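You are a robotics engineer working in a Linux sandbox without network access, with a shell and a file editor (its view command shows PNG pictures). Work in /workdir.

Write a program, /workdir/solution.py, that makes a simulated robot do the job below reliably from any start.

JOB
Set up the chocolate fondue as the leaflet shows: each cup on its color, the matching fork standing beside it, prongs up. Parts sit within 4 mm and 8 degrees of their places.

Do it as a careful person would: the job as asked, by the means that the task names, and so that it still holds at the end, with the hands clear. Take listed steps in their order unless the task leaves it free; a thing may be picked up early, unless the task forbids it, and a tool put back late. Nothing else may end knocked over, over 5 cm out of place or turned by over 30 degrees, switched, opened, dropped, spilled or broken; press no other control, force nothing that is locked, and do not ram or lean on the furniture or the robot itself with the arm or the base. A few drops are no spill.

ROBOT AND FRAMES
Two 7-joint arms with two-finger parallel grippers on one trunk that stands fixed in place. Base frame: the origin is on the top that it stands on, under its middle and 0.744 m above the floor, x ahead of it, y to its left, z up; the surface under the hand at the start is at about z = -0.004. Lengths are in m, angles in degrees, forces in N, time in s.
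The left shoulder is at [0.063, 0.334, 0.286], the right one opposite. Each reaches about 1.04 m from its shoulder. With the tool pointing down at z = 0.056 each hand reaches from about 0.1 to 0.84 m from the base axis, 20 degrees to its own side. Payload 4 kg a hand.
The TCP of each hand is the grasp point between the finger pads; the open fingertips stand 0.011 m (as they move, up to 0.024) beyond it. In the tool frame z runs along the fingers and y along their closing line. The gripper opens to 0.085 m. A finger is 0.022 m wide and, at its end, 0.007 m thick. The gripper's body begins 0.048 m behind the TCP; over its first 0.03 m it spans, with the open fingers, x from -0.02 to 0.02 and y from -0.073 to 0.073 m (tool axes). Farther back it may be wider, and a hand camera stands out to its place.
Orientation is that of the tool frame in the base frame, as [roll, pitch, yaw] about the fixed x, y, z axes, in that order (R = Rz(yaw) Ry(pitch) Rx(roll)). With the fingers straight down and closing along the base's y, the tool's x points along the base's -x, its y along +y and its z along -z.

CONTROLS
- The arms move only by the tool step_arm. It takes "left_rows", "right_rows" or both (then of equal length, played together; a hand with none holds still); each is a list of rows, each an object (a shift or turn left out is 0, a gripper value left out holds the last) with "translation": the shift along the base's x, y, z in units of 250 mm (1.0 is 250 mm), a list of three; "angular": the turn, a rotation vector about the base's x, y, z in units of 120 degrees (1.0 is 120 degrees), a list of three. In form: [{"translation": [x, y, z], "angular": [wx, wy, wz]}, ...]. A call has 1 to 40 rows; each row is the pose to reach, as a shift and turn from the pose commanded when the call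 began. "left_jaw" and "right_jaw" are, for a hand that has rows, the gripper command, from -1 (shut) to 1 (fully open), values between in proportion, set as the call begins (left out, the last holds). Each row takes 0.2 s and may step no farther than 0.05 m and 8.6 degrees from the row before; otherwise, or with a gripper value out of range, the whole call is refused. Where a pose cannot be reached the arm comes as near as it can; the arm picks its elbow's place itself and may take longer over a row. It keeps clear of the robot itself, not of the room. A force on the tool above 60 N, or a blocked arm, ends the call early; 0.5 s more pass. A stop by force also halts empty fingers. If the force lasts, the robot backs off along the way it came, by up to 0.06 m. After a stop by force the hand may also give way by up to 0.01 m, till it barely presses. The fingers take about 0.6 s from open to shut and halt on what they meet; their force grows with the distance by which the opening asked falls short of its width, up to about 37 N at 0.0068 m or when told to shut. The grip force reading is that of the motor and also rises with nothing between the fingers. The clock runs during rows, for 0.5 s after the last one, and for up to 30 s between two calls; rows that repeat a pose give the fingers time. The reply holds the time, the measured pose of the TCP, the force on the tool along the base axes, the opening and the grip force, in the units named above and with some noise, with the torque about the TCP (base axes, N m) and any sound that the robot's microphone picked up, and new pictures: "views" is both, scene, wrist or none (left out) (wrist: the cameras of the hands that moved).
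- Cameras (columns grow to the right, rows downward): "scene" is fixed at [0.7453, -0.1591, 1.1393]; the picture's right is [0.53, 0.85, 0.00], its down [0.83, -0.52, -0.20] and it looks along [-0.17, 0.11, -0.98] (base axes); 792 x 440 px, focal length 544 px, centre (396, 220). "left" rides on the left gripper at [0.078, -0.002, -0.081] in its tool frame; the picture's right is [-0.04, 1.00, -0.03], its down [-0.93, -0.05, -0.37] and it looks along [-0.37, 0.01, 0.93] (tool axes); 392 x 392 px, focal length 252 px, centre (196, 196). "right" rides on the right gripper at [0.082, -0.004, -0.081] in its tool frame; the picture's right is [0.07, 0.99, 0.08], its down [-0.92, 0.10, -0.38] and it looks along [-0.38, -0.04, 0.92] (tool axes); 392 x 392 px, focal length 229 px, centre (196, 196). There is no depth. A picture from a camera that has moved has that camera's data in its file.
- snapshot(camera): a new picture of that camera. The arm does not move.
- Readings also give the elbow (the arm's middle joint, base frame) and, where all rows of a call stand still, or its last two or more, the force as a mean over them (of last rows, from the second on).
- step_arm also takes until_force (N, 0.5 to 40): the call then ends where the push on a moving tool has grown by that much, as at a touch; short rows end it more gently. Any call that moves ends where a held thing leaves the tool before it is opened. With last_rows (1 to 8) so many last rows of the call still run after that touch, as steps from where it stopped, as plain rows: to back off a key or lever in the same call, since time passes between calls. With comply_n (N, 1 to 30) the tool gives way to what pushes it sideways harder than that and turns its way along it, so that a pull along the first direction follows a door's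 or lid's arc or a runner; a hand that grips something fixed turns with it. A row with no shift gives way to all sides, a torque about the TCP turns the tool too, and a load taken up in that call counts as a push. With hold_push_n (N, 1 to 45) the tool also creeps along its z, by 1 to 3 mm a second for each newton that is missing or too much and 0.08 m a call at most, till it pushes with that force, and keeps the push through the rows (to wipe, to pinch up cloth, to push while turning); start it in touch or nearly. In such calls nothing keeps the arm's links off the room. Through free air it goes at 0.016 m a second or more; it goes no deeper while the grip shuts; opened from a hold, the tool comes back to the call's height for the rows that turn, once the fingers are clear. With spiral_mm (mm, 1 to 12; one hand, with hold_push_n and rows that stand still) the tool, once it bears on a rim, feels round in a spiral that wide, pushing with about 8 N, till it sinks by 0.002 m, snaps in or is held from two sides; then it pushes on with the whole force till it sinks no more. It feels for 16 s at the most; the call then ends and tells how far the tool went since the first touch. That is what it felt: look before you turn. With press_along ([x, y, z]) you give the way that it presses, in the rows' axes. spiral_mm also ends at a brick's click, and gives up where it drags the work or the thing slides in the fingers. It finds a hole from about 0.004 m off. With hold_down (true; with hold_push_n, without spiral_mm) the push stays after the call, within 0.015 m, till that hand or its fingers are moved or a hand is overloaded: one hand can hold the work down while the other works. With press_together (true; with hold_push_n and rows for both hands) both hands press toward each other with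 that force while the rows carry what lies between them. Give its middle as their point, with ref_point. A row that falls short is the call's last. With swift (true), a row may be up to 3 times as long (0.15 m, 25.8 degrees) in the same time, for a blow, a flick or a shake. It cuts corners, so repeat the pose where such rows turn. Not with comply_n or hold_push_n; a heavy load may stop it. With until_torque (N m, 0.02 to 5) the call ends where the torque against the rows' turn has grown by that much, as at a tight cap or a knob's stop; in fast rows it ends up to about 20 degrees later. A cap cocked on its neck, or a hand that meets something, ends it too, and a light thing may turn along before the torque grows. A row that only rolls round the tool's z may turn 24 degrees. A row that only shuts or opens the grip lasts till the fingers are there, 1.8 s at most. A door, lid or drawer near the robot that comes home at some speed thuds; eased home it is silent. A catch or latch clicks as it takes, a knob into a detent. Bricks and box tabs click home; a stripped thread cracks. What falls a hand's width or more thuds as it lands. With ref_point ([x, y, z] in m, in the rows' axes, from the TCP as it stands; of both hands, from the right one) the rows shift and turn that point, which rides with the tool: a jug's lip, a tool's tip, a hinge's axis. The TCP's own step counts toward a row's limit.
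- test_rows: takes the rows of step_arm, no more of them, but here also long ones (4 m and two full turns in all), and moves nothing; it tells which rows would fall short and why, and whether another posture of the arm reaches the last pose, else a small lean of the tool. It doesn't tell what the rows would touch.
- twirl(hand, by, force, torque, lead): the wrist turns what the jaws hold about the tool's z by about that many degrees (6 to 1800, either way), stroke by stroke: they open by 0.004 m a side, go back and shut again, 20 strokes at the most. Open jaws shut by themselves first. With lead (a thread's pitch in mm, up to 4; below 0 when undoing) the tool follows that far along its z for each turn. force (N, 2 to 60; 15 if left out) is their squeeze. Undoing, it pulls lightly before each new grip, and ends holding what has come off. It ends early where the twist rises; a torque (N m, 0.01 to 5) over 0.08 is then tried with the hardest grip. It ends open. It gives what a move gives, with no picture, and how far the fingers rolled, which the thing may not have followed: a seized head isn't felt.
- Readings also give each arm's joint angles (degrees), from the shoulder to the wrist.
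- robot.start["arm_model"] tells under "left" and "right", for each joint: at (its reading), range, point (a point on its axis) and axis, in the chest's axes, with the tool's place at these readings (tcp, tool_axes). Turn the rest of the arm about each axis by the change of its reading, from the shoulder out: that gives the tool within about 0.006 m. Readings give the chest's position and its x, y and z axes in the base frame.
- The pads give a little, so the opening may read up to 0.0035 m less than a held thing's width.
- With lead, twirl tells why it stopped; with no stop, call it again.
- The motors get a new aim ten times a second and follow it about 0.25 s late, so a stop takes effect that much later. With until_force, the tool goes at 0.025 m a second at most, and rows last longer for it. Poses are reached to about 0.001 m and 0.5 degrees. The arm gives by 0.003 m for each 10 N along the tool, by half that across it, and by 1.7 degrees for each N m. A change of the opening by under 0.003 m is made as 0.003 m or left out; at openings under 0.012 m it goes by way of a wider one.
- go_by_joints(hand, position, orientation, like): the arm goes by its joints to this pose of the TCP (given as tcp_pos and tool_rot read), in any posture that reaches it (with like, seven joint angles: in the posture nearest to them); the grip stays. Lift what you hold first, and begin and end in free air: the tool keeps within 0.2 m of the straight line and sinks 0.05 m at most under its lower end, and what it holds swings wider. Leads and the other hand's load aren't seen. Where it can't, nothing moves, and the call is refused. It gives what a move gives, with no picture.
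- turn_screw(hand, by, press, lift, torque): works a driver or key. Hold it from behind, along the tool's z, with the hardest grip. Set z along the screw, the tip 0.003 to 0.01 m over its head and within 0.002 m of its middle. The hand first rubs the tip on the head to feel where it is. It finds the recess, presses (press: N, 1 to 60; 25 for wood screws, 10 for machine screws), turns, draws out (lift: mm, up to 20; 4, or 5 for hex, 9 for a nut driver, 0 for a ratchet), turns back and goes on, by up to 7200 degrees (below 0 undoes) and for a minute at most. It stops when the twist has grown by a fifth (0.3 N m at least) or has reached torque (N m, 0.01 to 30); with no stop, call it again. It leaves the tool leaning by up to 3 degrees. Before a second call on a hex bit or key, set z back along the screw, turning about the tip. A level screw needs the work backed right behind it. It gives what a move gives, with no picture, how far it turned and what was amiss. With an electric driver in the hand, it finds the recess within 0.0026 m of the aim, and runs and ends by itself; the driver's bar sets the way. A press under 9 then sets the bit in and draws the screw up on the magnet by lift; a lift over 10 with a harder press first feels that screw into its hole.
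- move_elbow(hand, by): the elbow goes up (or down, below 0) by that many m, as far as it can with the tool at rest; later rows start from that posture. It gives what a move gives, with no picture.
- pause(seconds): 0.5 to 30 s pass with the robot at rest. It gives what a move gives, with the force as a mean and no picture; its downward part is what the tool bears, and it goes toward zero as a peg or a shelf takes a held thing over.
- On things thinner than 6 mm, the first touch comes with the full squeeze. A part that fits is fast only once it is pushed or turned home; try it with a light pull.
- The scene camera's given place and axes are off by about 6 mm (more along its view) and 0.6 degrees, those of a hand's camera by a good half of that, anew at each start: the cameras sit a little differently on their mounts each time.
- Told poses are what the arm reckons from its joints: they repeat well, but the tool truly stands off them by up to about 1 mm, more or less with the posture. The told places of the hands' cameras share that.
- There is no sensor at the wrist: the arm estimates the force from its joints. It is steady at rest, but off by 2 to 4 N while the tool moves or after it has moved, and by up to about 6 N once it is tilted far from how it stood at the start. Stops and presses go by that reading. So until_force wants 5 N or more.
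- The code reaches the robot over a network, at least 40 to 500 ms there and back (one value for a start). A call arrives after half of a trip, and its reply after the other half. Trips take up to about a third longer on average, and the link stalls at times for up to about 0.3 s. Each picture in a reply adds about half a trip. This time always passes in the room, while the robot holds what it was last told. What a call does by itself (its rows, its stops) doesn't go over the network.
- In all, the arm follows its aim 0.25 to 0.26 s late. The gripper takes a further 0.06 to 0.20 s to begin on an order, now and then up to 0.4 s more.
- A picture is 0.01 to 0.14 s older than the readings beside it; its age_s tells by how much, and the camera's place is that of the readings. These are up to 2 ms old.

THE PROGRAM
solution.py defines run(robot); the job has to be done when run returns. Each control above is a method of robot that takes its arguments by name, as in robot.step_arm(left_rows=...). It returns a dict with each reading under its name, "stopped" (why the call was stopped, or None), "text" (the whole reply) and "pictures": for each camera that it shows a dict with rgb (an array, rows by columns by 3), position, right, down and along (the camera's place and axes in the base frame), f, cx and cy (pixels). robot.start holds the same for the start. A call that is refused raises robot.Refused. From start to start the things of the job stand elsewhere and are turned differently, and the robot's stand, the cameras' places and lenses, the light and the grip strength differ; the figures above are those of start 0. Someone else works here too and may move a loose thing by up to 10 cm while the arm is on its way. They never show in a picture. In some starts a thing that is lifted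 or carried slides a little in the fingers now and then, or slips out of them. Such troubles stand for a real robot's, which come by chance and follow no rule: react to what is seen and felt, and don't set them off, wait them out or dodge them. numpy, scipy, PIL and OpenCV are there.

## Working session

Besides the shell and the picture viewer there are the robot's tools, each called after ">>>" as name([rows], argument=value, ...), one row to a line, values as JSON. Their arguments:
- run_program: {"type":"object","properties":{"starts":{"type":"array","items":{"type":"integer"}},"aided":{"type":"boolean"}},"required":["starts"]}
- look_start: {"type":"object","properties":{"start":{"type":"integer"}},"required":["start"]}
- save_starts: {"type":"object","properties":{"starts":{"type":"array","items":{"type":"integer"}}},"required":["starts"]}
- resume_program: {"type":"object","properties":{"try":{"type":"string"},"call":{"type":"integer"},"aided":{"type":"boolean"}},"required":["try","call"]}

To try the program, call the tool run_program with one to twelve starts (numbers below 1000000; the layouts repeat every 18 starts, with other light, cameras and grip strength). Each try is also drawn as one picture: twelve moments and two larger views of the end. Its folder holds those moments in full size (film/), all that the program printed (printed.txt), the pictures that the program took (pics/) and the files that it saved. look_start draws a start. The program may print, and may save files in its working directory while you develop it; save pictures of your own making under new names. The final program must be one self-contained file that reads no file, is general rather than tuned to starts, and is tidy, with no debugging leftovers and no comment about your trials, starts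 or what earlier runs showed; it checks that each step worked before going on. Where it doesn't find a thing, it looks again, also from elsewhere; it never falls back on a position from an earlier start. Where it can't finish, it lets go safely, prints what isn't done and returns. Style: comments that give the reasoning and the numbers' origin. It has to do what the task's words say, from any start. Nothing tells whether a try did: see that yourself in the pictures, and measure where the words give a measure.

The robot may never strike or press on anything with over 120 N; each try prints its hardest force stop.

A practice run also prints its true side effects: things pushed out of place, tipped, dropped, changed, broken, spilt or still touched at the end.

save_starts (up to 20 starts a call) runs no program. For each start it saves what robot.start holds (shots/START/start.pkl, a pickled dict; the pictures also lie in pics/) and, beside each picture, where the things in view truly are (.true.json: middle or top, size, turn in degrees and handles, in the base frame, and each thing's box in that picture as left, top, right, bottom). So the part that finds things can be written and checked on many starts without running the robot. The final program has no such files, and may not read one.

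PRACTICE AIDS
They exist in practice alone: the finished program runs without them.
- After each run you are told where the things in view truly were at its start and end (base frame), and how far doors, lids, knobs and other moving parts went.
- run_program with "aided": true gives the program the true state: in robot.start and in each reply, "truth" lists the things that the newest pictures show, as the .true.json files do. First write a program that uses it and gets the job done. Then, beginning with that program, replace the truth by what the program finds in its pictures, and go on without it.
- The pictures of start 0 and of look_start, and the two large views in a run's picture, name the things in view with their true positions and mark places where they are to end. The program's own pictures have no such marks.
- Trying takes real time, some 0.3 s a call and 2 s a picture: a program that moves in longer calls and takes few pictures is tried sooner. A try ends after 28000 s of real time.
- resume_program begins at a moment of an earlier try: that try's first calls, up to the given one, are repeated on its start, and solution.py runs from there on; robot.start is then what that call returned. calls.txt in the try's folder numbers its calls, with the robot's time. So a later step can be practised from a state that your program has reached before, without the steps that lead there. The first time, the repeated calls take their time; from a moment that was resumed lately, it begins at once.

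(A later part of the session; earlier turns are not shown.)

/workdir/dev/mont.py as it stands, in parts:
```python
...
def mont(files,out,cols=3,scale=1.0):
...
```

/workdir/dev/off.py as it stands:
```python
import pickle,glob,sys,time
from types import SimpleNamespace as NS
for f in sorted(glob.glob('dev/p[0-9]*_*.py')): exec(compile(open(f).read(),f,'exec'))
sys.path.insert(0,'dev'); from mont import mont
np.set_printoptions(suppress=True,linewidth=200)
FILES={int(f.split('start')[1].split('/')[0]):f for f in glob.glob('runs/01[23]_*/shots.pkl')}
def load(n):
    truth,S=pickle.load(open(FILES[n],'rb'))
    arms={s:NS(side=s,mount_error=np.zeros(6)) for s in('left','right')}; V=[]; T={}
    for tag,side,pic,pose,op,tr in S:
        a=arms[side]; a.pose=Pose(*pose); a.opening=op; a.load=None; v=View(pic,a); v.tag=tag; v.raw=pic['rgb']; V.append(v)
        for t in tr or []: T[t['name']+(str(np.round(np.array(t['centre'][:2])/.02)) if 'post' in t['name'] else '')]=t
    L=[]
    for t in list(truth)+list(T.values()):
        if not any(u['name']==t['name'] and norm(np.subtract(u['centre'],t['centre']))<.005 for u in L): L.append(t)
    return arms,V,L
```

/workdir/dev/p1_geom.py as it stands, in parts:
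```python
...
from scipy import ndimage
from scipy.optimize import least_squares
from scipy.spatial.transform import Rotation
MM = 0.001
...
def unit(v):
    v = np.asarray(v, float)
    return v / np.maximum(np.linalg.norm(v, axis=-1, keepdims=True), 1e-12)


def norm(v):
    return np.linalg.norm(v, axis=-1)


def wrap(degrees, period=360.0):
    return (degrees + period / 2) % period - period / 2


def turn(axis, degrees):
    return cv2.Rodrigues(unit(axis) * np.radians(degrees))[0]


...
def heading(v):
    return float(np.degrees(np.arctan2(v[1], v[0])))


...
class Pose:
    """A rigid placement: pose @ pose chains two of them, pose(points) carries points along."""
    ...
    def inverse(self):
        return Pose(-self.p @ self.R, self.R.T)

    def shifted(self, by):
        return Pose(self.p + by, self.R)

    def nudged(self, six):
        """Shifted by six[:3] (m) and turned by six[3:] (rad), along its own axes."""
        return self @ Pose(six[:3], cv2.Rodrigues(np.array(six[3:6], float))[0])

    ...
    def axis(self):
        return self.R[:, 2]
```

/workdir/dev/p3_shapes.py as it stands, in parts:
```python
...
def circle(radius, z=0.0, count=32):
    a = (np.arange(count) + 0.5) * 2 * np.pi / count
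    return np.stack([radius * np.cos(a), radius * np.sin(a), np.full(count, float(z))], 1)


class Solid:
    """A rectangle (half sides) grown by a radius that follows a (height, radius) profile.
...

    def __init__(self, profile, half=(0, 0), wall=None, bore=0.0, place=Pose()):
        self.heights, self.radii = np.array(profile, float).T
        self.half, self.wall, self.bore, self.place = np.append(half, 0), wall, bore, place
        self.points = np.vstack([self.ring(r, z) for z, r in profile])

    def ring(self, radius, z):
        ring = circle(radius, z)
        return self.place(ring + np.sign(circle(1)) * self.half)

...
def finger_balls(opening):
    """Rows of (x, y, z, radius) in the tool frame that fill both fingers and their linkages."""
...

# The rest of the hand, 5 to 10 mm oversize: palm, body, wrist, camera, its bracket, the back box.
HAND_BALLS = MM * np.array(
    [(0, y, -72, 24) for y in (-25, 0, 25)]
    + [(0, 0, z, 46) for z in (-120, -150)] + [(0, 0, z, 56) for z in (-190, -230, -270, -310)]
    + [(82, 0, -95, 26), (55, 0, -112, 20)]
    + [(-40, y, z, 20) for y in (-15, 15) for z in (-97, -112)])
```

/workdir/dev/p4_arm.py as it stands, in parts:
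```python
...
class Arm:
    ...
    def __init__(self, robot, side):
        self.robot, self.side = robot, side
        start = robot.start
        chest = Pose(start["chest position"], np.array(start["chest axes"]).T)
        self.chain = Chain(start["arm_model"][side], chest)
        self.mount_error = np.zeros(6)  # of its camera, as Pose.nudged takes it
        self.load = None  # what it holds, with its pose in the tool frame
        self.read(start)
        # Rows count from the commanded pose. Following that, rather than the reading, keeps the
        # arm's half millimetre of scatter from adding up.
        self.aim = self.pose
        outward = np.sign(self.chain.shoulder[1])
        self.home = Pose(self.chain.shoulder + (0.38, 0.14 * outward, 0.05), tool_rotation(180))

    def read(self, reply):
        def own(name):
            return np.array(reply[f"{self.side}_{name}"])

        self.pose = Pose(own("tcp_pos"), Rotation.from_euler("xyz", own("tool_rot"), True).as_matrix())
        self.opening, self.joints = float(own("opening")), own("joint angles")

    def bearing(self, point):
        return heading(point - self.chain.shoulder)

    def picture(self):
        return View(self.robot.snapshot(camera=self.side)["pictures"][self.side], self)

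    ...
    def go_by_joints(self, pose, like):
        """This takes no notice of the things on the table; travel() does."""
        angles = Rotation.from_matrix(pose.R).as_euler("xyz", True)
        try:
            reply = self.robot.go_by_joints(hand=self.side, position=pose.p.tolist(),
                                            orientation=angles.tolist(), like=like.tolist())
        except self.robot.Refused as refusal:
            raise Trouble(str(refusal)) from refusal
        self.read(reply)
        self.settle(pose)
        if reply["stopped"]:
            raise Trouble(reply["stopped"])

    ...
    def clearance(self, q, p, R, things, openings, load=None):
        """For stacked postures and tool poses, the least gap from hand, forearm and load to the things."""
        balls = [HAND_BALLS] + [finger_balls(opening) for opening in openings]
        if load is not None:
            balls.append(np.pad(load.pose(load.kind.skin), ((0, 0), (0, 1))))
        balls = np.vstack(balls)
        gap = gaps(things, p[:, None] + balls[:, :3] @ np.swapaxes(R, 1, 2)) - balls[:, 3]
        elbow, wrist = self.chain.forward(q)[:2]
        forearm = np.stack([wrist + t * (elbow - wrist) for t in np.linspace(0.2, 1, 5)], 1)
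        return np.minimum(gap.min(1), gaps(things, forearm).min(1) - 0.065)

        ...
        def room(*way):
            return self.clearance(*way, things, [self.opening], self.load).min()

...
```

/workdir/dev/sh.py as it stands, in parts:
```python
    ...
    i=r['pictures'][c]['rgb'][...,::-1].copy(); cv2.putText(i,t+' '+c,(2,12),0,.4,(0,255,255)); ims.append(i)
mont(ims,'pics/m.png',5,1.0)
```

```bash
cd /workdir && python3 - <<'E'
s=open('dev/p3_shapes.py').read()
a=s.index('# The rest of the hand')
s=s[:a]+'''def hand_balls(camera):
    """The rest of the hand, 5 to 10 mm oversize: palm, body, wrist, back box, camera and bracket."""
    x, y, z = camera / MM
    return MM * np.array(
        [(0, side, -72, 24) for side in (-25, 0, 25)]
        + [(0, 0, -120, 46), (0, 0, -150, 46)] + [(0, 0, -back, 56) for back in (190, 230, 270, 310)]
        + [(-40, side, -back, 20) for side in (-15, 15) for back in (97, 112)]
        + [(x + 4, y, z - 14, 27), (55, 0, -112, 20)])


'''
open('dev/p3_shapes.py','w').write(s)
s=open('dev/p4_arm.py').read()
s=s.replace('[HAND_BALLS]','[self.balls]').replace('''        # Rows count from''','''        self.balls = hand_balls(self.pose.inverse()(start["pictures"][side]["position"]))
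        # Rows count from''')
s=s.replace('''        self.load = None  #''','''        self.offset = np.zeros(3)  # makes its readings agree with the other arm's
        self.load = None  #''')
s=s.replace('''self.pose = Pose(own("tcp_pos"), Rotation''','''rotation = Rotation''').replace('''True).as_matrix())
''','''True).as_matrix()
        self.pose = Pose(own("tcp_pos") + self.offset, rotation)
''')
s=s.replace('position=pose.p.tolist()','position=(pose.p - self.offset).tolist()')
open('dev/p4_arm.py','w').write(s)
E
cat > dev/p5_view.py <<'E'
# ---------------------------------------------------------------- pictures

def ramp(value, zero, one):
    return np.clip((value - zero) / (one - zero), 0, 1)


def sample(image, pixels):
    """The image's values at these (column, row) places, 0 outside it."""
    flat = pixels.reshape(-1, 2)
    grid = np.zeros((len(flat) // 256 + 1, 256, 2), np.float32)
    grid.reshape(-1, 2)[:len(flat)] = flat
    values = cv2.remap(image, grid, None, cv2.INTER_LINEAR).reshape((-1,) + image.shape[2:])
    return values[:len(flat)].reshape(pixels.shape[:-1] + image.shape[2:])


# Hue, its spread under colour casts, and least saturation. Wood has the hues of the warm three,
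# but a saturation under 0.65.
COLOURS = {"red": (-2, 15, 0.6), "orange": (22, 10, 0.66), "yellow": (50, 16, 0.66),
           "green": (125, 40, 0.35), "blue": (218, 28, 0.4), "purple": (288, 35, 0.35)}


class View:
    """A hand camera's picture, with the means to go between it and the room."""

    def __init__(self, picture, arm):
        self.arm = arm
        axes = np.array([picture["right"], picture["down"], picture["along"]]).T
        self.told = Pose(picture["position"], axes)
        self.pose = self.corrected(arm.mount_error, arm.offset)
        self.f, self.centre = picture["f"], np.array([picture["cx"], picture["cy"]]) - 0.5
        self.rgb = cv2.GaussianBlur(np.asarray(picture["rgb"], np.float32), (0, 0), 0.7)
        self.tints = {}

        rows, columns = self.rgb.shape[:2]
        pixels = np.stack(np.meshgrid(np.arange(columns), np.arange(rows)), -1)
        rays = unit(np.dstack([(pixels - self.centre) / self.f, np.ones((rows, columns))]))
        self.free = np.ones((rows, columns), np.uint8)  # 0 where the hand is in the way
        to_camera = self.pose.inverse() @ arm.pose
        for *centre, radius in np.vstack([finger_balls(arm.opening), arm.balls[:3]]):
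            centre = to_camera(centre)
            self.free[rays @ centre > np.sqrt(centre @ centre - (radius + MM) ** 2)] = 0

    def corrected(self, mount_error, offset):
        return self.told.nudged(mount_error).shifted(offset)

    def project(self, points, pose=None):
        local = (pose or self.pose).inverse()(points)
        return local[..., :2] / np.maximum(local[..., 2:], 0.01) * self.f + self.centre

    def tint(self, look):
        """For each pixel, from 0 to 255, how well it suits a colour, "dark", "grey", "wood" or "any"."""
        if look not in self.tints:
            hue, saturation, value = cv2.split(cv2.cvtColor(self.rgb, cv2.COLOR_RGB2HSV))
            value = value / np.percentile(value[self.free > 0], 70)
            if look in COLOURS:
                middle, spread, vivid = COLOURS[look]
                tint = (ramp(np.abs(wrap(hue - middle)), spread + 3, spread - 3)
                        * ramp(saturation, vivid - 0.1, vivid + 0.05))
            elif look == "dark":
                tint = ramp(value, 0.65, 0.4) * ramp(saturation * value, 0.22, 0.1)
            elif look == "grey":
                tint = ramp(saturation, 0.55, 0.25)
            elif look == "wood":
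                tint = ramp(np.abs(hue - 38), 22, 12) * ramp(np.abs(saturation - 0.5), 0.28, 0.15)
            else:
                tint = np.ones_like(value)
            self.tints[look] = (255 * tint).astype(np.uint8)
        return self.tints[look]

    def border(self, look, inside, outside):
        """From 0 to 1, how well these pairs of pixels show the border of a thing with that look."""
        a, b = sample(self.rgb, inside), sample(self.rgb, outside)
        own, other = (sample(self.tint(look), pixels) / np.float32(255) for pixels in (inside, outside))
        step = np.maximum(norm(b) - norm(a), 0) if look == "dark" else norm(b - a)
        step = (step / (0.04 * norm(a + b) + 7)) ** 2  # 1 for a step that is just above the grain
        return step / (1 + step) * np.clip(own - 2 * np.maximum(other - own, 0), 0, 1)

    def uncovered(self, things, point):
        """The free pixels, less those of the things that are nearer to the camera than the point."""
        free = self.free.copy()
        for thing in things:
            if 0.03 < (thing.centre - self.pose.p) @ self.pose.axis and (
                    point is None or norm(thing.centre - self.pose.p) < norm(point - self.pose.p)):
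                for solid in thing.kind.solids:
                    pixels = self.project(thing.pose(solid.points)).round().astype(np.int32)
                    cv2.fillConvexPoly(free, cv2.convexHull(pixels), 0)
        return free


E
cat > dev/p6_fit.py <<'E'
# ---------------------------------------------------------------- finding things in pictures

def outline(points, pose, view, most=60):
    """Evenly spaced ones of these points on their silhouette, with its normals in the picture."""
    pixels = view.project(pose(points))
    hull = cv2.convexHull(pixels.astype(np.float32), returnPoints=False)[:, 0]
    hull = np.append(hull, hull[0])
    sides = np.diff(pixels[hull], axis=0)
    way = np.append(0, np.cumsum(norm(sides) + 1e-9))
    count = int(np.clip(way[-1] / 2.5, 8, most))
    at = (np.arange(count) + 0.5) * way[-1] / count
    on = np.stack([np.interp(at, way, points[hull, k]) for k in range(3)], 1)
    return on, unit(sides[np.searchsorted(way, at) - 1])[:, ::-1] * (1, -1)


def likeness(features, pose, shifts, views, slack=2.0):
    """For each shift of the pose, the share of the features' outlines that the pictures show."""
    shown, visible = np.zeros(len(shifts)), np.full(len(shifts), 10.0)  # a glimpse proves little
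    for view, (points, look) in itertools.product(views, features):
        on, normals = outline(points, pose, view, 28)
        pixels = view.project(pose(on) + shifts[:, None])
        free = sample(view.free, pixels)
        shown += np.sum(free * view.border(look, pixels - slack * normals, pixels + slack * normals), 1)
        visible += free.sum(1)
    return shown / visible


class Edges:
    """The edges that a picture shows across a thing's expected outline, up to reach pixels off."""

    def __init__(self, features, pose, view, free, reach):
        self.view, self.steps = view, np.arange(-reach, reach + 0.1, 0.5)
        columns = []
        for points, look in features:
            on, normals = outline(points, pose, view)
            pixels = view.project(pose(on))
            seen = (sample(free, pixels - 2 * normals) & sample(free, pixels + 2 * normals)) > 0
            on, normals, pixels = on[seen], normals[seen], pixels[seen]
            n = normals[:, None]
            across = pixels[:, None] + n * self.steps[:, None]
            before, here, after = (norm(sample(view.rgb, across + n * (t + 1))
                                        - sample(view.rgb, across + n * (t - 1))) for t in (-0.5, 0, 0.5))
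            weights = view.border(look, across - 2 * n, across + 2 * n) * (here > before) * (here >= after)
            summit = (after - before) / np.maximum(2 * here - before - after, 1e-3) / 4
            columns.append((on, pixels, normals, weights, self.steps + np.clip(summit, -0.25, 0.25)))
        self.points, self.pixels, self.normals, self.weights, self.offsets = map(np.vstack, zip(*columns))

    def moved(self, pose, camera=None):
        """How far outward each point of the outline lies with the thing at this pose."""
        return np.sum((self.view.project(pose(self.points), camera) - self.pixels) * self.normals, 1)

    def nearest(self, moved, width=1.2):
        """Offset and weight of the best edge about that far outward of each point."""
        weights = self.weights * np.exp(-0.5 * ((self.offsets - moved[:, None]) / width) ** 4)
        best = np.arange(len(moved)), weights.argmax(1)
        return self.offsets[best], weights[best]


def fit(features, pose, views, spread, pivot, covers=()):
    """Lay the features' outlines on the pictures' edges. Returns the pose and the share that fits.

    spread is how far the pose may be off: three shifts (mm) along the pivot's axes and three
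    turns (degrees) about them. covers are the pictures' usable pixels, if not all free ones."""
    spread = np.append(np.multiply(spread[:3], MM), np.radians(spread[3:]))
    covers = covers or [view.free for view in views]
    random = np.random.default_rng(0)

    def posed(x):
        return pivot.nudged(x[:6] * spread) @ pivot.inverse() @ pose

    def linearised(x, reach):
        edges = [Edges(features, posed(x), view, free, reach) for view, free in zip(views, covers)]
        slopes = [np.concatenate([e.moved(posed(x + 1e-3 * d)) for e in edges]) / 1e-3 for d in np.eye(7)]
        slopes[6] += 0.3  # a seventh unknown: blur makes an outline some tenths of a pixel wider
        return edges, np.stack(slopes, 1)

    x = np.zeros(7)
    slopes = linearised(x, 1)[1] if views else []
    if len(slopes) < 8:
        return pose, 0.0

    # First a random search over the whole spread, since the nearest edge is often a wrong one.
    reach = int(np.clip(2.5 * norm(slopes).max(), 3, 40))
    edges, slopes = linearised(x, reach)
    table = np.pad(np.vstack([e.weights for e in edges]), ((0, 0), (4, 4)))
    table = ndimage.grey_dilation(table, structure=-np.abs(np.arange(-3.0, 4))[None] ** 2 / 12)
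    tries = x[None]
    for width in (1.0, 0.4, 0.15, 0.05):
        tries = np.vstack([tries, np.resize(tries, (1500, 7)) + width * random.normal(size=(1500, 7))])
        column = np.clip(np.rint(2 * (tries @ slopes.T + reach) + 4), 0, table.shape[1] - 1).astype(int)
        merit = table[np.arange(len(table)), column].mean(1) - 0.008 * np.sum(tries ** 2, 1)
        tries = tries[np.argsort(-merit)[:12]]
    x = tries[0]

    # Then least squares. Neighbouring points err alike, so each counts as good to 1 pixel only.
    for _ in range(3):
        edges, slopes = linearised(x, 3)
        offsets, weights = np.hstack([e.nearest(np.full(len(e.points), 0.3 * x[6])) for e in edges])
        weighted = slopes.T * weights
        x = x + np.linalg.solve(weighted @ slopes + np.eye(7), weighted @ (offsets - 0.3 * x[6]) - x)
    return posed(x), float(weights.sum() / (len(weights) + 4))


def best_views(views, point, most=6):
    """The nearest of the views that show this point."""
    showing = [view for view in views if sample(view.free, view.project(point))]
    return sorted(showing, key=lambda view: norm(view.pose.p - point))[:most]


def spun(pose, degrees, point):
    """The pose turned about the vertical through the point."""
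    return Pose(point, turn(Z, degrees)) @ pose.shifted(-np.asarray(point))


def candidates(kind, attitude, spins, views, area, count):
    """Sweep a thing in this attitude over the area. Returns its likeliest distinct poses."""
    step = kind.grid
    xs, ys = (np.arange(low, high, step) for low, high in zip(*area))
    places = np.stack(np.meshgrid(xs, ys, [0.0]), -1).reshape(-1, 3)
    tinted, visible = np.zeros(len(places)), np.full(len(places), 0.1)
    for view, point in itertools.product(views, attitude(kind.core)):
        pixels = view.project(places + point)
        tinted += sample(view.tint(kind.look) * view.free, pixels) / 255
        visible += sample(view.free, pixels)
    places = places[tinted / visible > 0.4]

    # Within a tile of 20 grid steps a thing shows a camera much the same silhouette.
    tiles = np.floor(places / (20 * step)) @ (1, 1000, 0)
    found = []
    for tile in np.unique(tiles):
        here = places[tiles == tile]
        middle = here.mean(0)
        near = best_views(views, attitude(kind.middle) + middle)
        for spin in spins:
            pose = Pose(middle, turn(Z, spin)) @ attitude
            merit = likeness(kind.features[:kind.plain], pose, here - middle, near, step / (1.4 * MM))
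            found += [(merit[k], pose.shifted(here[k] - middle)) for k in np.argsort(-merit)[:12]]
    distinct = []
    for _, pose in sorted(found, key=lambda f: -f[0]):
        if all(norm(pose(kind.middle) - other(kind.middle)) > 4 * step for other in distinct):
            distinct.append(pose)
            if len(distinct) == count:
                break
    return distinct


E
cat > dev/p7_board.py <<'E'
# ---------------------------------------------------------------- the board

# Places on the board's top from its middle, in mm at full size. Its x runs along it.
WELLS = np.array([(end * 111.6, side * 64, 0) for end in (-1, 1) for side in (1, 0, -1)])
FORK_HOLES = np.array([(end * 161, side * 64, 0) for end in (-1, 1) for side in (1, 0, -1)])
POST_HOLES = np.array([(end * 46, side * 46, 0) for end in (-1, 1) for side in (1, -1)])


def hole_features(size, holes=np.vstack([FORK_HOLES, POST_HOLES])):
    return [((circle(6.2) + hole) * size, "dark") for hole in holes]


def locate_board(views, area, height, size):
    """Find the six coloured spots. Returns the board's rough pose, their colours and the merit."""
    step = 4 * MM
    xs, ys = (np.arange(low, high, step) for low, high in zip(*area))
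    places = np.stack(np.meshgrid(xs, ys, [height], indexing="ij"), -1)[:, :, 0]
    tints, visible = np.zeros((len(COLOURS),) + places.shape[:2]), 0.1
    for view in views:
        pixels = view.project(places)
        tints += [sample(view.tint(colour) * view.free, pixels) / 255 for colour in COLOURS]
        visible = visible + sample(view.free, pixels)
    # A spot is 7 steps across, with other colours around it.
    spots = ndimage.uniform_filter(tints / visible, (1, 7, 7))
    spots = spots - ndimage.uniform_filter(spots, (1, 17, 17))
    any_spot, found = spots.max(0), []
    for spin in np.arange(0, 180, 1.5):
        cells = np.rint(WELLS * size @ turn(Z, spin).T / step).astype(int)[:, :2]
        merit = np.mean([np.roll(any_spot, -cell, (0, 1)) for cell in cells], 0)
        at = np.unravel_index(merit.argmax(), merit.shape)
        found.append((merit[at], Pose(places[at], turn(Z, spin)), (cells + at) % merit.shape))
    merit, pose, cells = max(found, key=lambda f: f[0])
    order = linear_sum_assignment(-spots[:, cells[:, 0], cells[:, 1]].T)[1]
    colours = [list(COLOURS)[k] for k in order]
    if WELLS[colours.index("yellow"), 1] > 0:  # the leaflet has the pot's handle on yellow's side
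        pose, colours = spun(pose, 180, pose.p), colours[::-1]
    return pose, colours, merit


def calibrate(arms, views, board, size):
    """From the board's holes in many pictures: its pose, the set's size and the cameras' errors.

    Returns the pose, the size and the share of the holes' outlines that then fit."""
    def unpack(x):
        offsets = np.zeros(3), x[17:20]
        return (board.nudged([*x[:3], 0, 0, x[3]]), 1 + x[4],
                {arm: (x[5 + 6 * k:11 + 6 * k], offsets[k]) for k, arm in enumerate(arms)})

    def misfit(x):
        pose, scale, errors = unpack(x)
        pose = Pose(pose.p, pose.R * scale)
        return np.concatenate([x / prior] + [
            (e.moved(pose, e.view.corrected(*errors[e.view.arm])) - offsets) * np.sqrt(weights)
            for e, offsets, weights in matches])

    prior = np.array([0.02] * 3 + [0.1, 0.1] + ([0.004] * 3 + [0.007] * 3) * 2 + [0.001] * 3)
    features, x = hole_features(size), np.zeros(20)
    for spread in ((5, 5, 8, 0.5, 0.5, 2), (1, 1, 1, 0.2, 0.2, 0.3)):
        pose, scale, _ = unpack(x)
        matches = []
        for view in best_views(views, pose.p, len(views)):
            own, share = fit(features, Pose(pose.p, pose.R * scale), [view], spread, pose)
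            if share > 0.4:
                edges = Edges(features, own, view, view.free, 3)
                matches.append((edges, *edges.nearest(edges.moved(own))))
        x = least_squares(misfit, x, loss="cauchy", x_scale=prior).x
        pose, scale, errors = unpack(x)
        for view in views:
            view.pose = view.corrected(*errors[view.arm])
    for arm in arms:
        arm.correct(*errors[arm])
    residuals = np.abs(misfit(x)[len(x):])
    return pose, size * scale, np.sum(residuals < 1) / (len(residuals) + 200)


E
sed -i 's/from scipy.optimize import least_squares/from scipy.optimize import least_squares, linear_sum_assignment/' dev/p1_geom.py
python3 - <<'E'
s=open('dev/off.py').read()
s=s.replace("arms={s:NS(side=s,mount_error=np.zeros(6)) for","arms={s:FakeArm(s) for")
s=s.replace("def load(n):","""class FakeArm:
    def __init__(s,side): s.side=side; s.mount_error=np.zeros(6); s.offset=np.zeros(3); s.balls=hand_balls(np.array([.08,0,-.081]))
    def correct(s,m,o): s.mount_error,s.offset=m,o
def load(n):""")
open('dev/off.py','w').write(s)
s=open('dev/p4_arm.py').read()
s=s.replace('''    def bearing(''','''    def correct(self, mount_error, offset):
        self.pose, self.aim = (pose.shifted(offset - self.offset) for pose in (self.pose, self.aim))
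        self.mount_error, self.offset = mount_error, offset

    def bearing(''')
open('dev/p4_arm.py','w').write(s)
E
cat > dev/t_cal.py <<'E'
exec(open('dev/off.py').read())
C={}
for n in sorted(FILES):
    arms,V,T=load(n); b=T[0]; t=time.time()
    P,col,m=locate_board([v for v in V if v.tag=='survey'],((.2,-.68),(.85,.68)),.012,.965*MM)
    P2,size,q=calibrate(list(arms.values()),V,P.shifted(Z*.006),.965*MM)
    C[n]=(P2.p,P2.R,size,{s:(a.mount_error,a.offset) for s,a in arms.items()})
    tp=[*b['centre'][:2],b['foot_top_z'][1]]
    print(n,''.join(c[0] for c in col),round(m,2),((P.p-tp)*1000).round(),((P2.p-tp)*1000).round(1),round(wrap(heading(P2.R[:,0])-b['yaw']),1),round(size*1000,4),round(b['size'][0]/.36,4),round(q,2),(arms['right'].offset*1000).round(1),[list((a.mount_error*[1e3,1e3,1e3,57,57,57]).round(1).tolist()) for a in arms.values()],round(time.time()-t,1))
pickle.dump(C,open('dev/cal.pkl','wb'))
E
python3 dev/t_cal.py
```

```text
91 roygbp 0.69 [-1.  0. -4.] [-0.2 -0.2 -0.3] 0.0 0.9405 0.9417 0.88 [0.1 0.1 0.1] [[-0.6, 0.6, -0.6, 0.1, -0.0, -0.1], [-0.7, -0.2, -0.1, -0.0, 0.2, 0.0]] 1.4
92 roygbp 0.67 [-1. -1. -7.] [-0.3 -0.3  0.5] -0.2 0.9642 0.9667 0.89 [-0.4 -0.3 -0.1] [[-2.1, -1.7, 1.6, -0.1, -0.0, -0.2], [0.3, 0.6, 0.9, -0.0, -0.1, 0.2]] 1.4
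94 roygbp 0.65 [ 0.  0. -4.] [0.6 0.1 0.4] 0.5 0.93 0.9278 0.87 [-0.4 -2.1 -0.3] [[0.6, 0.4, -0.2, -0.4, 0.3, 0.1], [-0.6, -3.8, -2.4, -0.2, -0.1, -0.2]] 1.3
96 roygbp 0.62 [ 0. -1. -2.] [ 0.1 -0.2 -0. ] -0.1 0.9347 0.9361 0.89 [0.3 1.  0.3] [[-8.3, 2.1, -3.6, -0.1, 0.0, -0.2], [3.5, 1.4, 1.9, 0.0, 0.0, 0.3]] 1.3
100 roygbp 0.61 [-7.  1. -5.] [-1.1  0.6 -0.4] 0.0 0.9266 0.9278 0.89 [-0.4 -0.1 -0.5] [[-1.0, -4.1, 0.8, -0.0, -0.1, -0.2], [-0.5, 0.1, 3.7, 0.4, 0.3, -0.1]] 1.4
101 roygbp 0.6 [-1.  0. -5.] [-0.  -0.2 -0. ] -0.2 0.9893 0.9889 0.89 [ 1.2 -0.2  0.1] [[-0.1, -4.8, 9.2, 0.0, -0.1, 0.4], [-1.6, 2.2, 6.6, -0.1, -0.3, 0.0]] 1.6
102 roygbp 0.67 [ 2. -4. -8.] [ 0.3 -0.1  0.1] 0.2 0.96 0.9611 0.89 [-0.5  0.8 -0. ] [[-1.4, 1.4, 6.1, -0.2, 0.1, -0.4], [1.3, -0.3, -6.0, -0.2, -0.1, -0.1]] 1.4
106 roygbp 0.69 [ 1.  1. -5.] [0.2 0.1 1. ] -0.1 0.9605 0.9611 0.89 [-1.2  0.4  0.5] [[2.0, -0.5, 3.1, -0.1, -0.0, -0.1], [0.4, -3.9, 1.8, 0.1, -0.1, -0.0]] 1.5
107 roygbp 0.65 [ 2. -7. -3.] [ 0.3  0.3 -0.2] -0.2 0.9749 0.9778 0.88 [-0.2  0.2  0. ] [[-4.7, 0.8, 7.0, -0.5, 0.1, -0.2], [3.5, -4.4, -6.1, 0.2, 0.1, 0.2]] 1.7
```

```bash
cd /workdir && cat >> dev/off.py <<'E'
def loadcal(n):
    arms,V,T=load(n); p,R,size,e=pickle.load(open('dev/cal.pkl','rb'))[n]
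    for v in V: v.pose=v.corrected(*e[v.arm.side])
    return arms,V,T,Pose(p,R),size
E
cat > /tmp/a.py <<'E'
exec(open('dev/off.py').read())
def ortho(v,P,size,w=210,k=1.9):
    g=np.arange(-w,w,1/k); pts=np.stack(np.meshgrid(g,g,[0.],indexing='ij'),-1)[:,:,0]*size
    im=sample(v.raw,v.project(P(pts)))[...,::-1].copy(); im=(255*(im/255.)**.7).astype('u1')
    for t in range(-200,201,50):
        c=int((t+w)*k); im[c,::4]=(255,255,0); im[::4,c]=(255,255,0); cv2.putText(im,str(t),(c,10),0,.35,(0,255,255)); cv2.putText(im,str(t),(0,c),0,.35,(0,255,255))
    return im
ims=[]
arms,V,T,B,size=loadcal(101)
ims.append(ortho(V[1],Pose((.49,.40,B.p[2]-.011),turn(Z,10.5)),size))
ims.append(ortho(V[13],Pose((.49,-.27,B.p[2]-.011),turn(Z,-2)),size))
mont(ims,'pics/m.png',2)
S=pickle.load(open('runs/006_start0/shots.pkl','rb'))
ims=[cv2.resize(r['pictures'][c]['rgb'][230:340,120:230,::-1],None,fx=3.5,fy=3.5,interpolation=cv2.INTER_CUBIC) for t,c,r in S if t=='cup_side']
ims+=[V[k].raw[...,::-1].copy() for k in(3,4,14)]
a=cv2.imread('pics/m.png'); mont(ims,'pics/m2.png',4); b=cv2.imread('pics/m2.png'); cv2.imwrite('pics/m.png',np.vstack([a[:,:b.shape[1]],b]))
E
python3 /tmp/a.py
```

```text
(no output)
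```

View /workdir/pics/m.png

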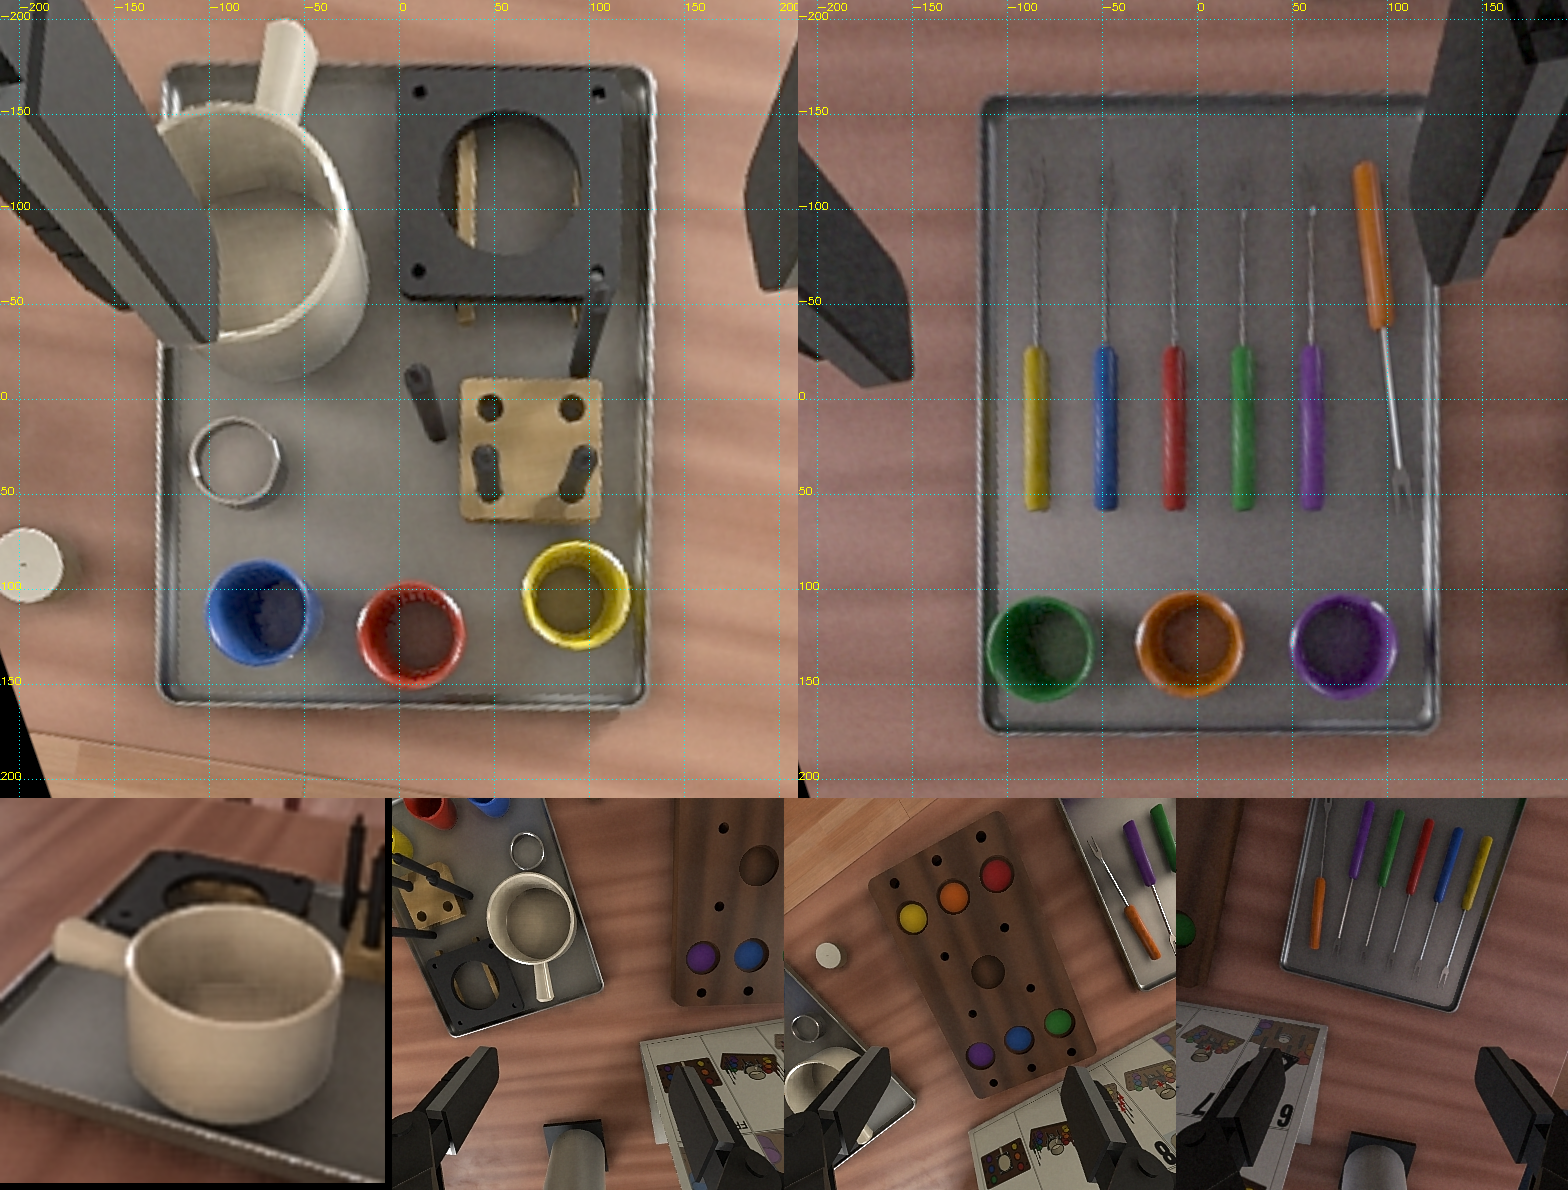

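```bash
cd /workdir && cat > dev/p8_kinds.py <<'E'
# ---------------------------------------------------------------- the things of the set

class Kind:
    """The shape and looks of one sort of thing. Its frame stands on the middle of its foot.

    Figures are given in mm at full size; size is the length of such a millimetre in this set.
    The first solid's silhouette and the rims find the thing; a second solid tells which way it
    points, out of the ways that the first leaves open."""

    def __init__(self, name, size, look, solids, rims=(), core=0, period=0, grid=3):
        self.name, self.size, self.look, self.grid = name, size, look, grid * MM
        self.period = period  # it is the same after a turn by so many degrees; 0 if it is round
        self.solids = [solid.scaled(size) for solid in solids]
        body = self.solids[0]
        self.features = [(body.points, look)] + [(circle(r, z) * size, "any") for r, z in rims]
        self.pointer = [(solid.points, "any") for solid in self.solids[1:2]]
        self.middle = (body.points.min(0) + body.points.max(0)) / 2
        self.core = self.middle + circle(core * size, 0, 6 if core else 1)  # these show its look
        points = np.vstack([solid.points for solid in self.solids])
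        self.skin, self.extent, self.height = points[::3], norm(points).max(), points[:, 2].max()

    def distance(self, points):
        return np.min([solid.distance(points) for solid in self.solids], 0)


class Thing:
    def __init__(self, kind, pose):
        self.kind, self.pose = kind, pose

    @property
    def centre(self):
        return self.pose(self.kind.middle)


def catalogue(size):
    handle = Pose((0, -52, 47), turn(X, 85))
    sheet = Pose(R=turn(Y, 55)) @ Pose((-148, 0, 0))
    kinds = [
        Kind("board", size, "any", [Solid([(-24, 10), (0, 10)], half=(170, 90))]),
        Kind("leaflet", MM, "grey", [Solid([(-3, 1), (0, 1)], half=(148, 210), place=sheet)],
             period=360, grid=15),
        Kind("wide tray", size, "grey", [Solid([(0, 10), (15, 14)], half=(155, 116), wall=5)],
             core=90, period=180, grid=10),
        Kind("narrow tray", size, "grey", [Solid([(0, 10), (15, 14)], half=(155, 107), wall=5)],
             core=90, period=180, grid=10),
        Kind("block", size, "wood", [Solid([(0, 4), (20, 4)], half=(32, 32))], period=90),
        Kind("holder", size, "any", [Solid([(0, 23), (17, 23)])], rims=[(23, 17), (20.5, 17)]),
        Kind("tea light", size, "grey", [Solid([(0, 19), (14, 19)])], rims=[(19, 14)]),
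        Kind("post", size, "dark", [Solid([(0, 6), (73, 6), (74, 3.2), (81, 3.2), (84, 1.5)])], grid=2.5),
        Kind("rest", size, "dark", [Solid([(0, 8), (8, 8)], half=(50, 50), bore=36.3)],
             rims=[(36.3, 8)], core=47, period=90),
        Kind("pot", size, "grey", [Solid([(0, 42), (5, 49), (14, 52.5), (62, 53)], wall=5),
                                   Solid([(0, 9), (51, 10)], place=handle)], rims=[(53, 62), (48.5, 62)]),
    ]
    for colour in COLOURS:
        kinds.append(Kind(colour + " cup", size, colour, [Solid([(0, 20.3), (36.4, 25.6)])]))
        kinds.append(Kind(colour + " fork", size, colour, [
            Solid([(0, 4.9), (1, 5.9), (84, 5.9), (85, 4.9)]), Solid([(85, 1.3), (160, 1.3)]),
            Solid([(160, 4), (190, 4)])]))
    return {kind.name: kind for kind in kinds}


E
python3 - <<'E'
s=open('dev/p3_shapes.py').read()
s=s.replace('wall=None','wall=0.0').replace('''    def ring(self''','''    def scaled(self, by):
        return Solid(np.stack([self.heights, self.radii], 1) * by, self.half[:2] * by, self.wall * by,
                     self.bore * by, Pose(self.place.p * by, self.place.R))

    def ring(self''')
open('dev/p3_shapes.py','w').write(s)
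s=open('dev/p6_fit.py').read()
s=s.replace('kind.features[:kind.plain]','kind.features')
s=s.rstrip()+'''


def find(kind, attitude, views, area, count=4):
    """Where things of this kind may stand or lie in this attitude, as (share that fits, pose)."""
    lying = abs(attitude.axis[2]) < 0.7
    period = kind.period or 360 * lying
    stride = np.degrees(1.2 * kind.grid / norm(kind.solids[0].points - kind.middle).max())
    loose = 0.7 * kind.grid / MM
    found = []
    for pose in candidates(kind, attitude, np.arange(0, period or 1, stride), views, area, count):
        near = best_views(views, pose(kind.middle))
        spread = loose, loose, 2, 0, 0, stride * bool(period)
        pose, share = fit(kind.features, pose, near, spread, Pose(pose(kind.middle)))
        if kind.pointer:
            ways = [spun(pose, spin, pose(kind.middle)) for spin in range(0, 360, 180 if lying else 2)]
            pose = max(ways, key=lambda way: likeness(kind.pointer, way, np.zeros((1, 3)), near, 1.3))
        found.append((share, pose))
    return sorted(found, key=lambda f: -f[0])


'''
open('dev/p6_fit.py','w').write(s)
E
cat > dev/t_find.py <<'E'
exec(open('dev/off.py').read())
AREA=((.1,-.68),(.85,.68))
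def draw(v,things):
    im=cv2.resize(v.raw[...,::-1],None,fx=2,fy=2,interpolation=cv2.INTER_CUBIC); im=(255*(im/255.)**.7).astype('u1')
    for k,p in things:
        if (p(k.middle)-v.pose.p)@v.pose.axis<.05: continue
        for pts,look in k.features+k.pointer:
            on,n=outline(pts,p,v); uv=v.project(p(on))
            for u in uv[sample(v.free,uv)>0]: cv2.circle(im,tuple(((u+.5)*2-.5).round().astype(int).tolist()),1,(255,255,0),-1)
    return im
if __name__=='__main__':
  names=sys.argv[1].split(','); ims=[]
  for n in map(int,sys.argv[2:]) if sys.argv[2:] else sorted(FILES):
    arms,V,T,B,size=loadcal(n); K=catalogue(size); table=B.p[2]-24*size; out=[]; things=[]
    for name,k in K.items():
        if not any(x in name for x in names): continue
        z={'rest':12,'leaflet':0}.get(name,0 if 'tray' in name else 4)*size+table
        att=Pose((0,0,z))
        if 'fork' in name: att=Pose((-k.middle[2],0,z+5.9*size),turn(Y,90))
        t=time.time(); F=find(k,att,V,AREA,8 if name=='post' else 4); t=time.time()-t
        m=4 if name=='post' else 1; s=''
        for q,p in F[:m]:
            things.append((k,p)); c=p((0,-25*size*(name=='pot'),k.height/2))
            tt=[x for x in T if name.split()[0] in x['name'].split() and name.split()[-1]==x['name'].split()[-1]]
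            s+=' %.2f'%q
            if tt: e=min((c-x['centre'] for x in tt),key=norm)*1000; s+='(%.1f z%.1f)'%(norm(e[:2]),(p.p[2]-att.p[2])*1000)
            else: s+='(z%.1f)'%((p.p[2]-att.p[2])*1000)
        out.append(f"{name[:5]}{s} next {F[m][0] if len(F)>m else 0:.2f} {t:.0f}s")
    print(n,' | '.join(out)); ims+=[draw(V[i],things) for i in (1,3,13)]
  mont(ims[:6],'pics/m.png',3,0.8)
E
python3 dev/t_find.py cup,fork,holder,tea,post,rest,pot,block,tray,leaflet 101 102
```

```text
101 leafl 0.61(z1.3) next 0.23 4s | wide  0.61(z-1.0) next 0.55 8s | narro 0.69(z-1.7) next 0.55 8s | block 0.63(z-3.1) next 0.41 9s | holde 0.56(187.6 z3.5) next 0.54 5s | tea l 0.72(1.0 z-2.3) next 0.62 2s | post 0.79(0.9 z1.2) 0.71(0.4 z-0.0) 0.68(0.2 z0.2) 0.66(0.3 z0.0) next 0.33 1s | rest 0.54(0.3 z-0.5) next 0.32 4s | pot 0.77(1.9 z-0.1) next 0.33 4s | red c 0.67(1.2 z-0.7) next 0.25 0s | red f 0.77(0.3 z0.0) next 0.62 2s | orang 0.58(1.7 z-1.0) next 0.22 0s | orang 0.84(0.3 z-0.6) next 0.64 3s | yello 0.61(0.6 z-0.6) next 0.21 0s | yello 0.70(0.7 z0.6) next 0.56 2s | green 0.60(1.1 z-1.7) next 0.23 0s | green 0.77(z-0.5) next 0.65 2s | blue  0.76(z-0.7) next 0.21 0s | blue  0.79(z-0.0) next 0.63 2s | purpl 0.65(z-0.7) next 0.22 0s | purpl 0.78(z-0.9) next 0.69 2s
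102 leafl 0.69(z4.1) next 0.29 4s | wide  0.57(z3.0) next 0.52 8s | narro 0.56(z2.6) next 0.56 8s | block 0.57(z-2.4) next 0.45 21s | holde 0.63(158.7 z2.8) next 0.55 5s | tea l 0.80(0.2 z2.1) next 0.56 3s | post 0.71(0.6 z0.8) 0.67(0.5 z-0.1) 0.61(0.1 z-0.4) 0.58(0.4 z0.0) next 0.33 1s | rest 0.73(0.6 z-0.4) next 0.31 2s | pot 0.78(1.3 z0.1) next 0.42 4s | red c 0.59(1.0 z-0.1) next 0.17 0s | red f 0.87(1.3 z-0.0) next 0.66 2s | orang 0.78(1.5 z1.2) next 0.34 0s | orang 0.71(0.4 z-0.6) next 0.55 3s | yello 0.53(0.7 z-0.3) next 0.20 0s | yello 0.80(0.7 z-0.7) next 0.61 1s | green 0.48(1.4 z-0.3) next 0.22 0s | green 0.77(z-0.1) next 0.63 1s | blue  0.72(z0.6) next 0.29 0s | blue  0.63(z0.4) next 0.58 1s | purpl 0.34(z-3.5) next 0.23 0s | purpl 0.78(z-0.0) next 0.68 1s
```

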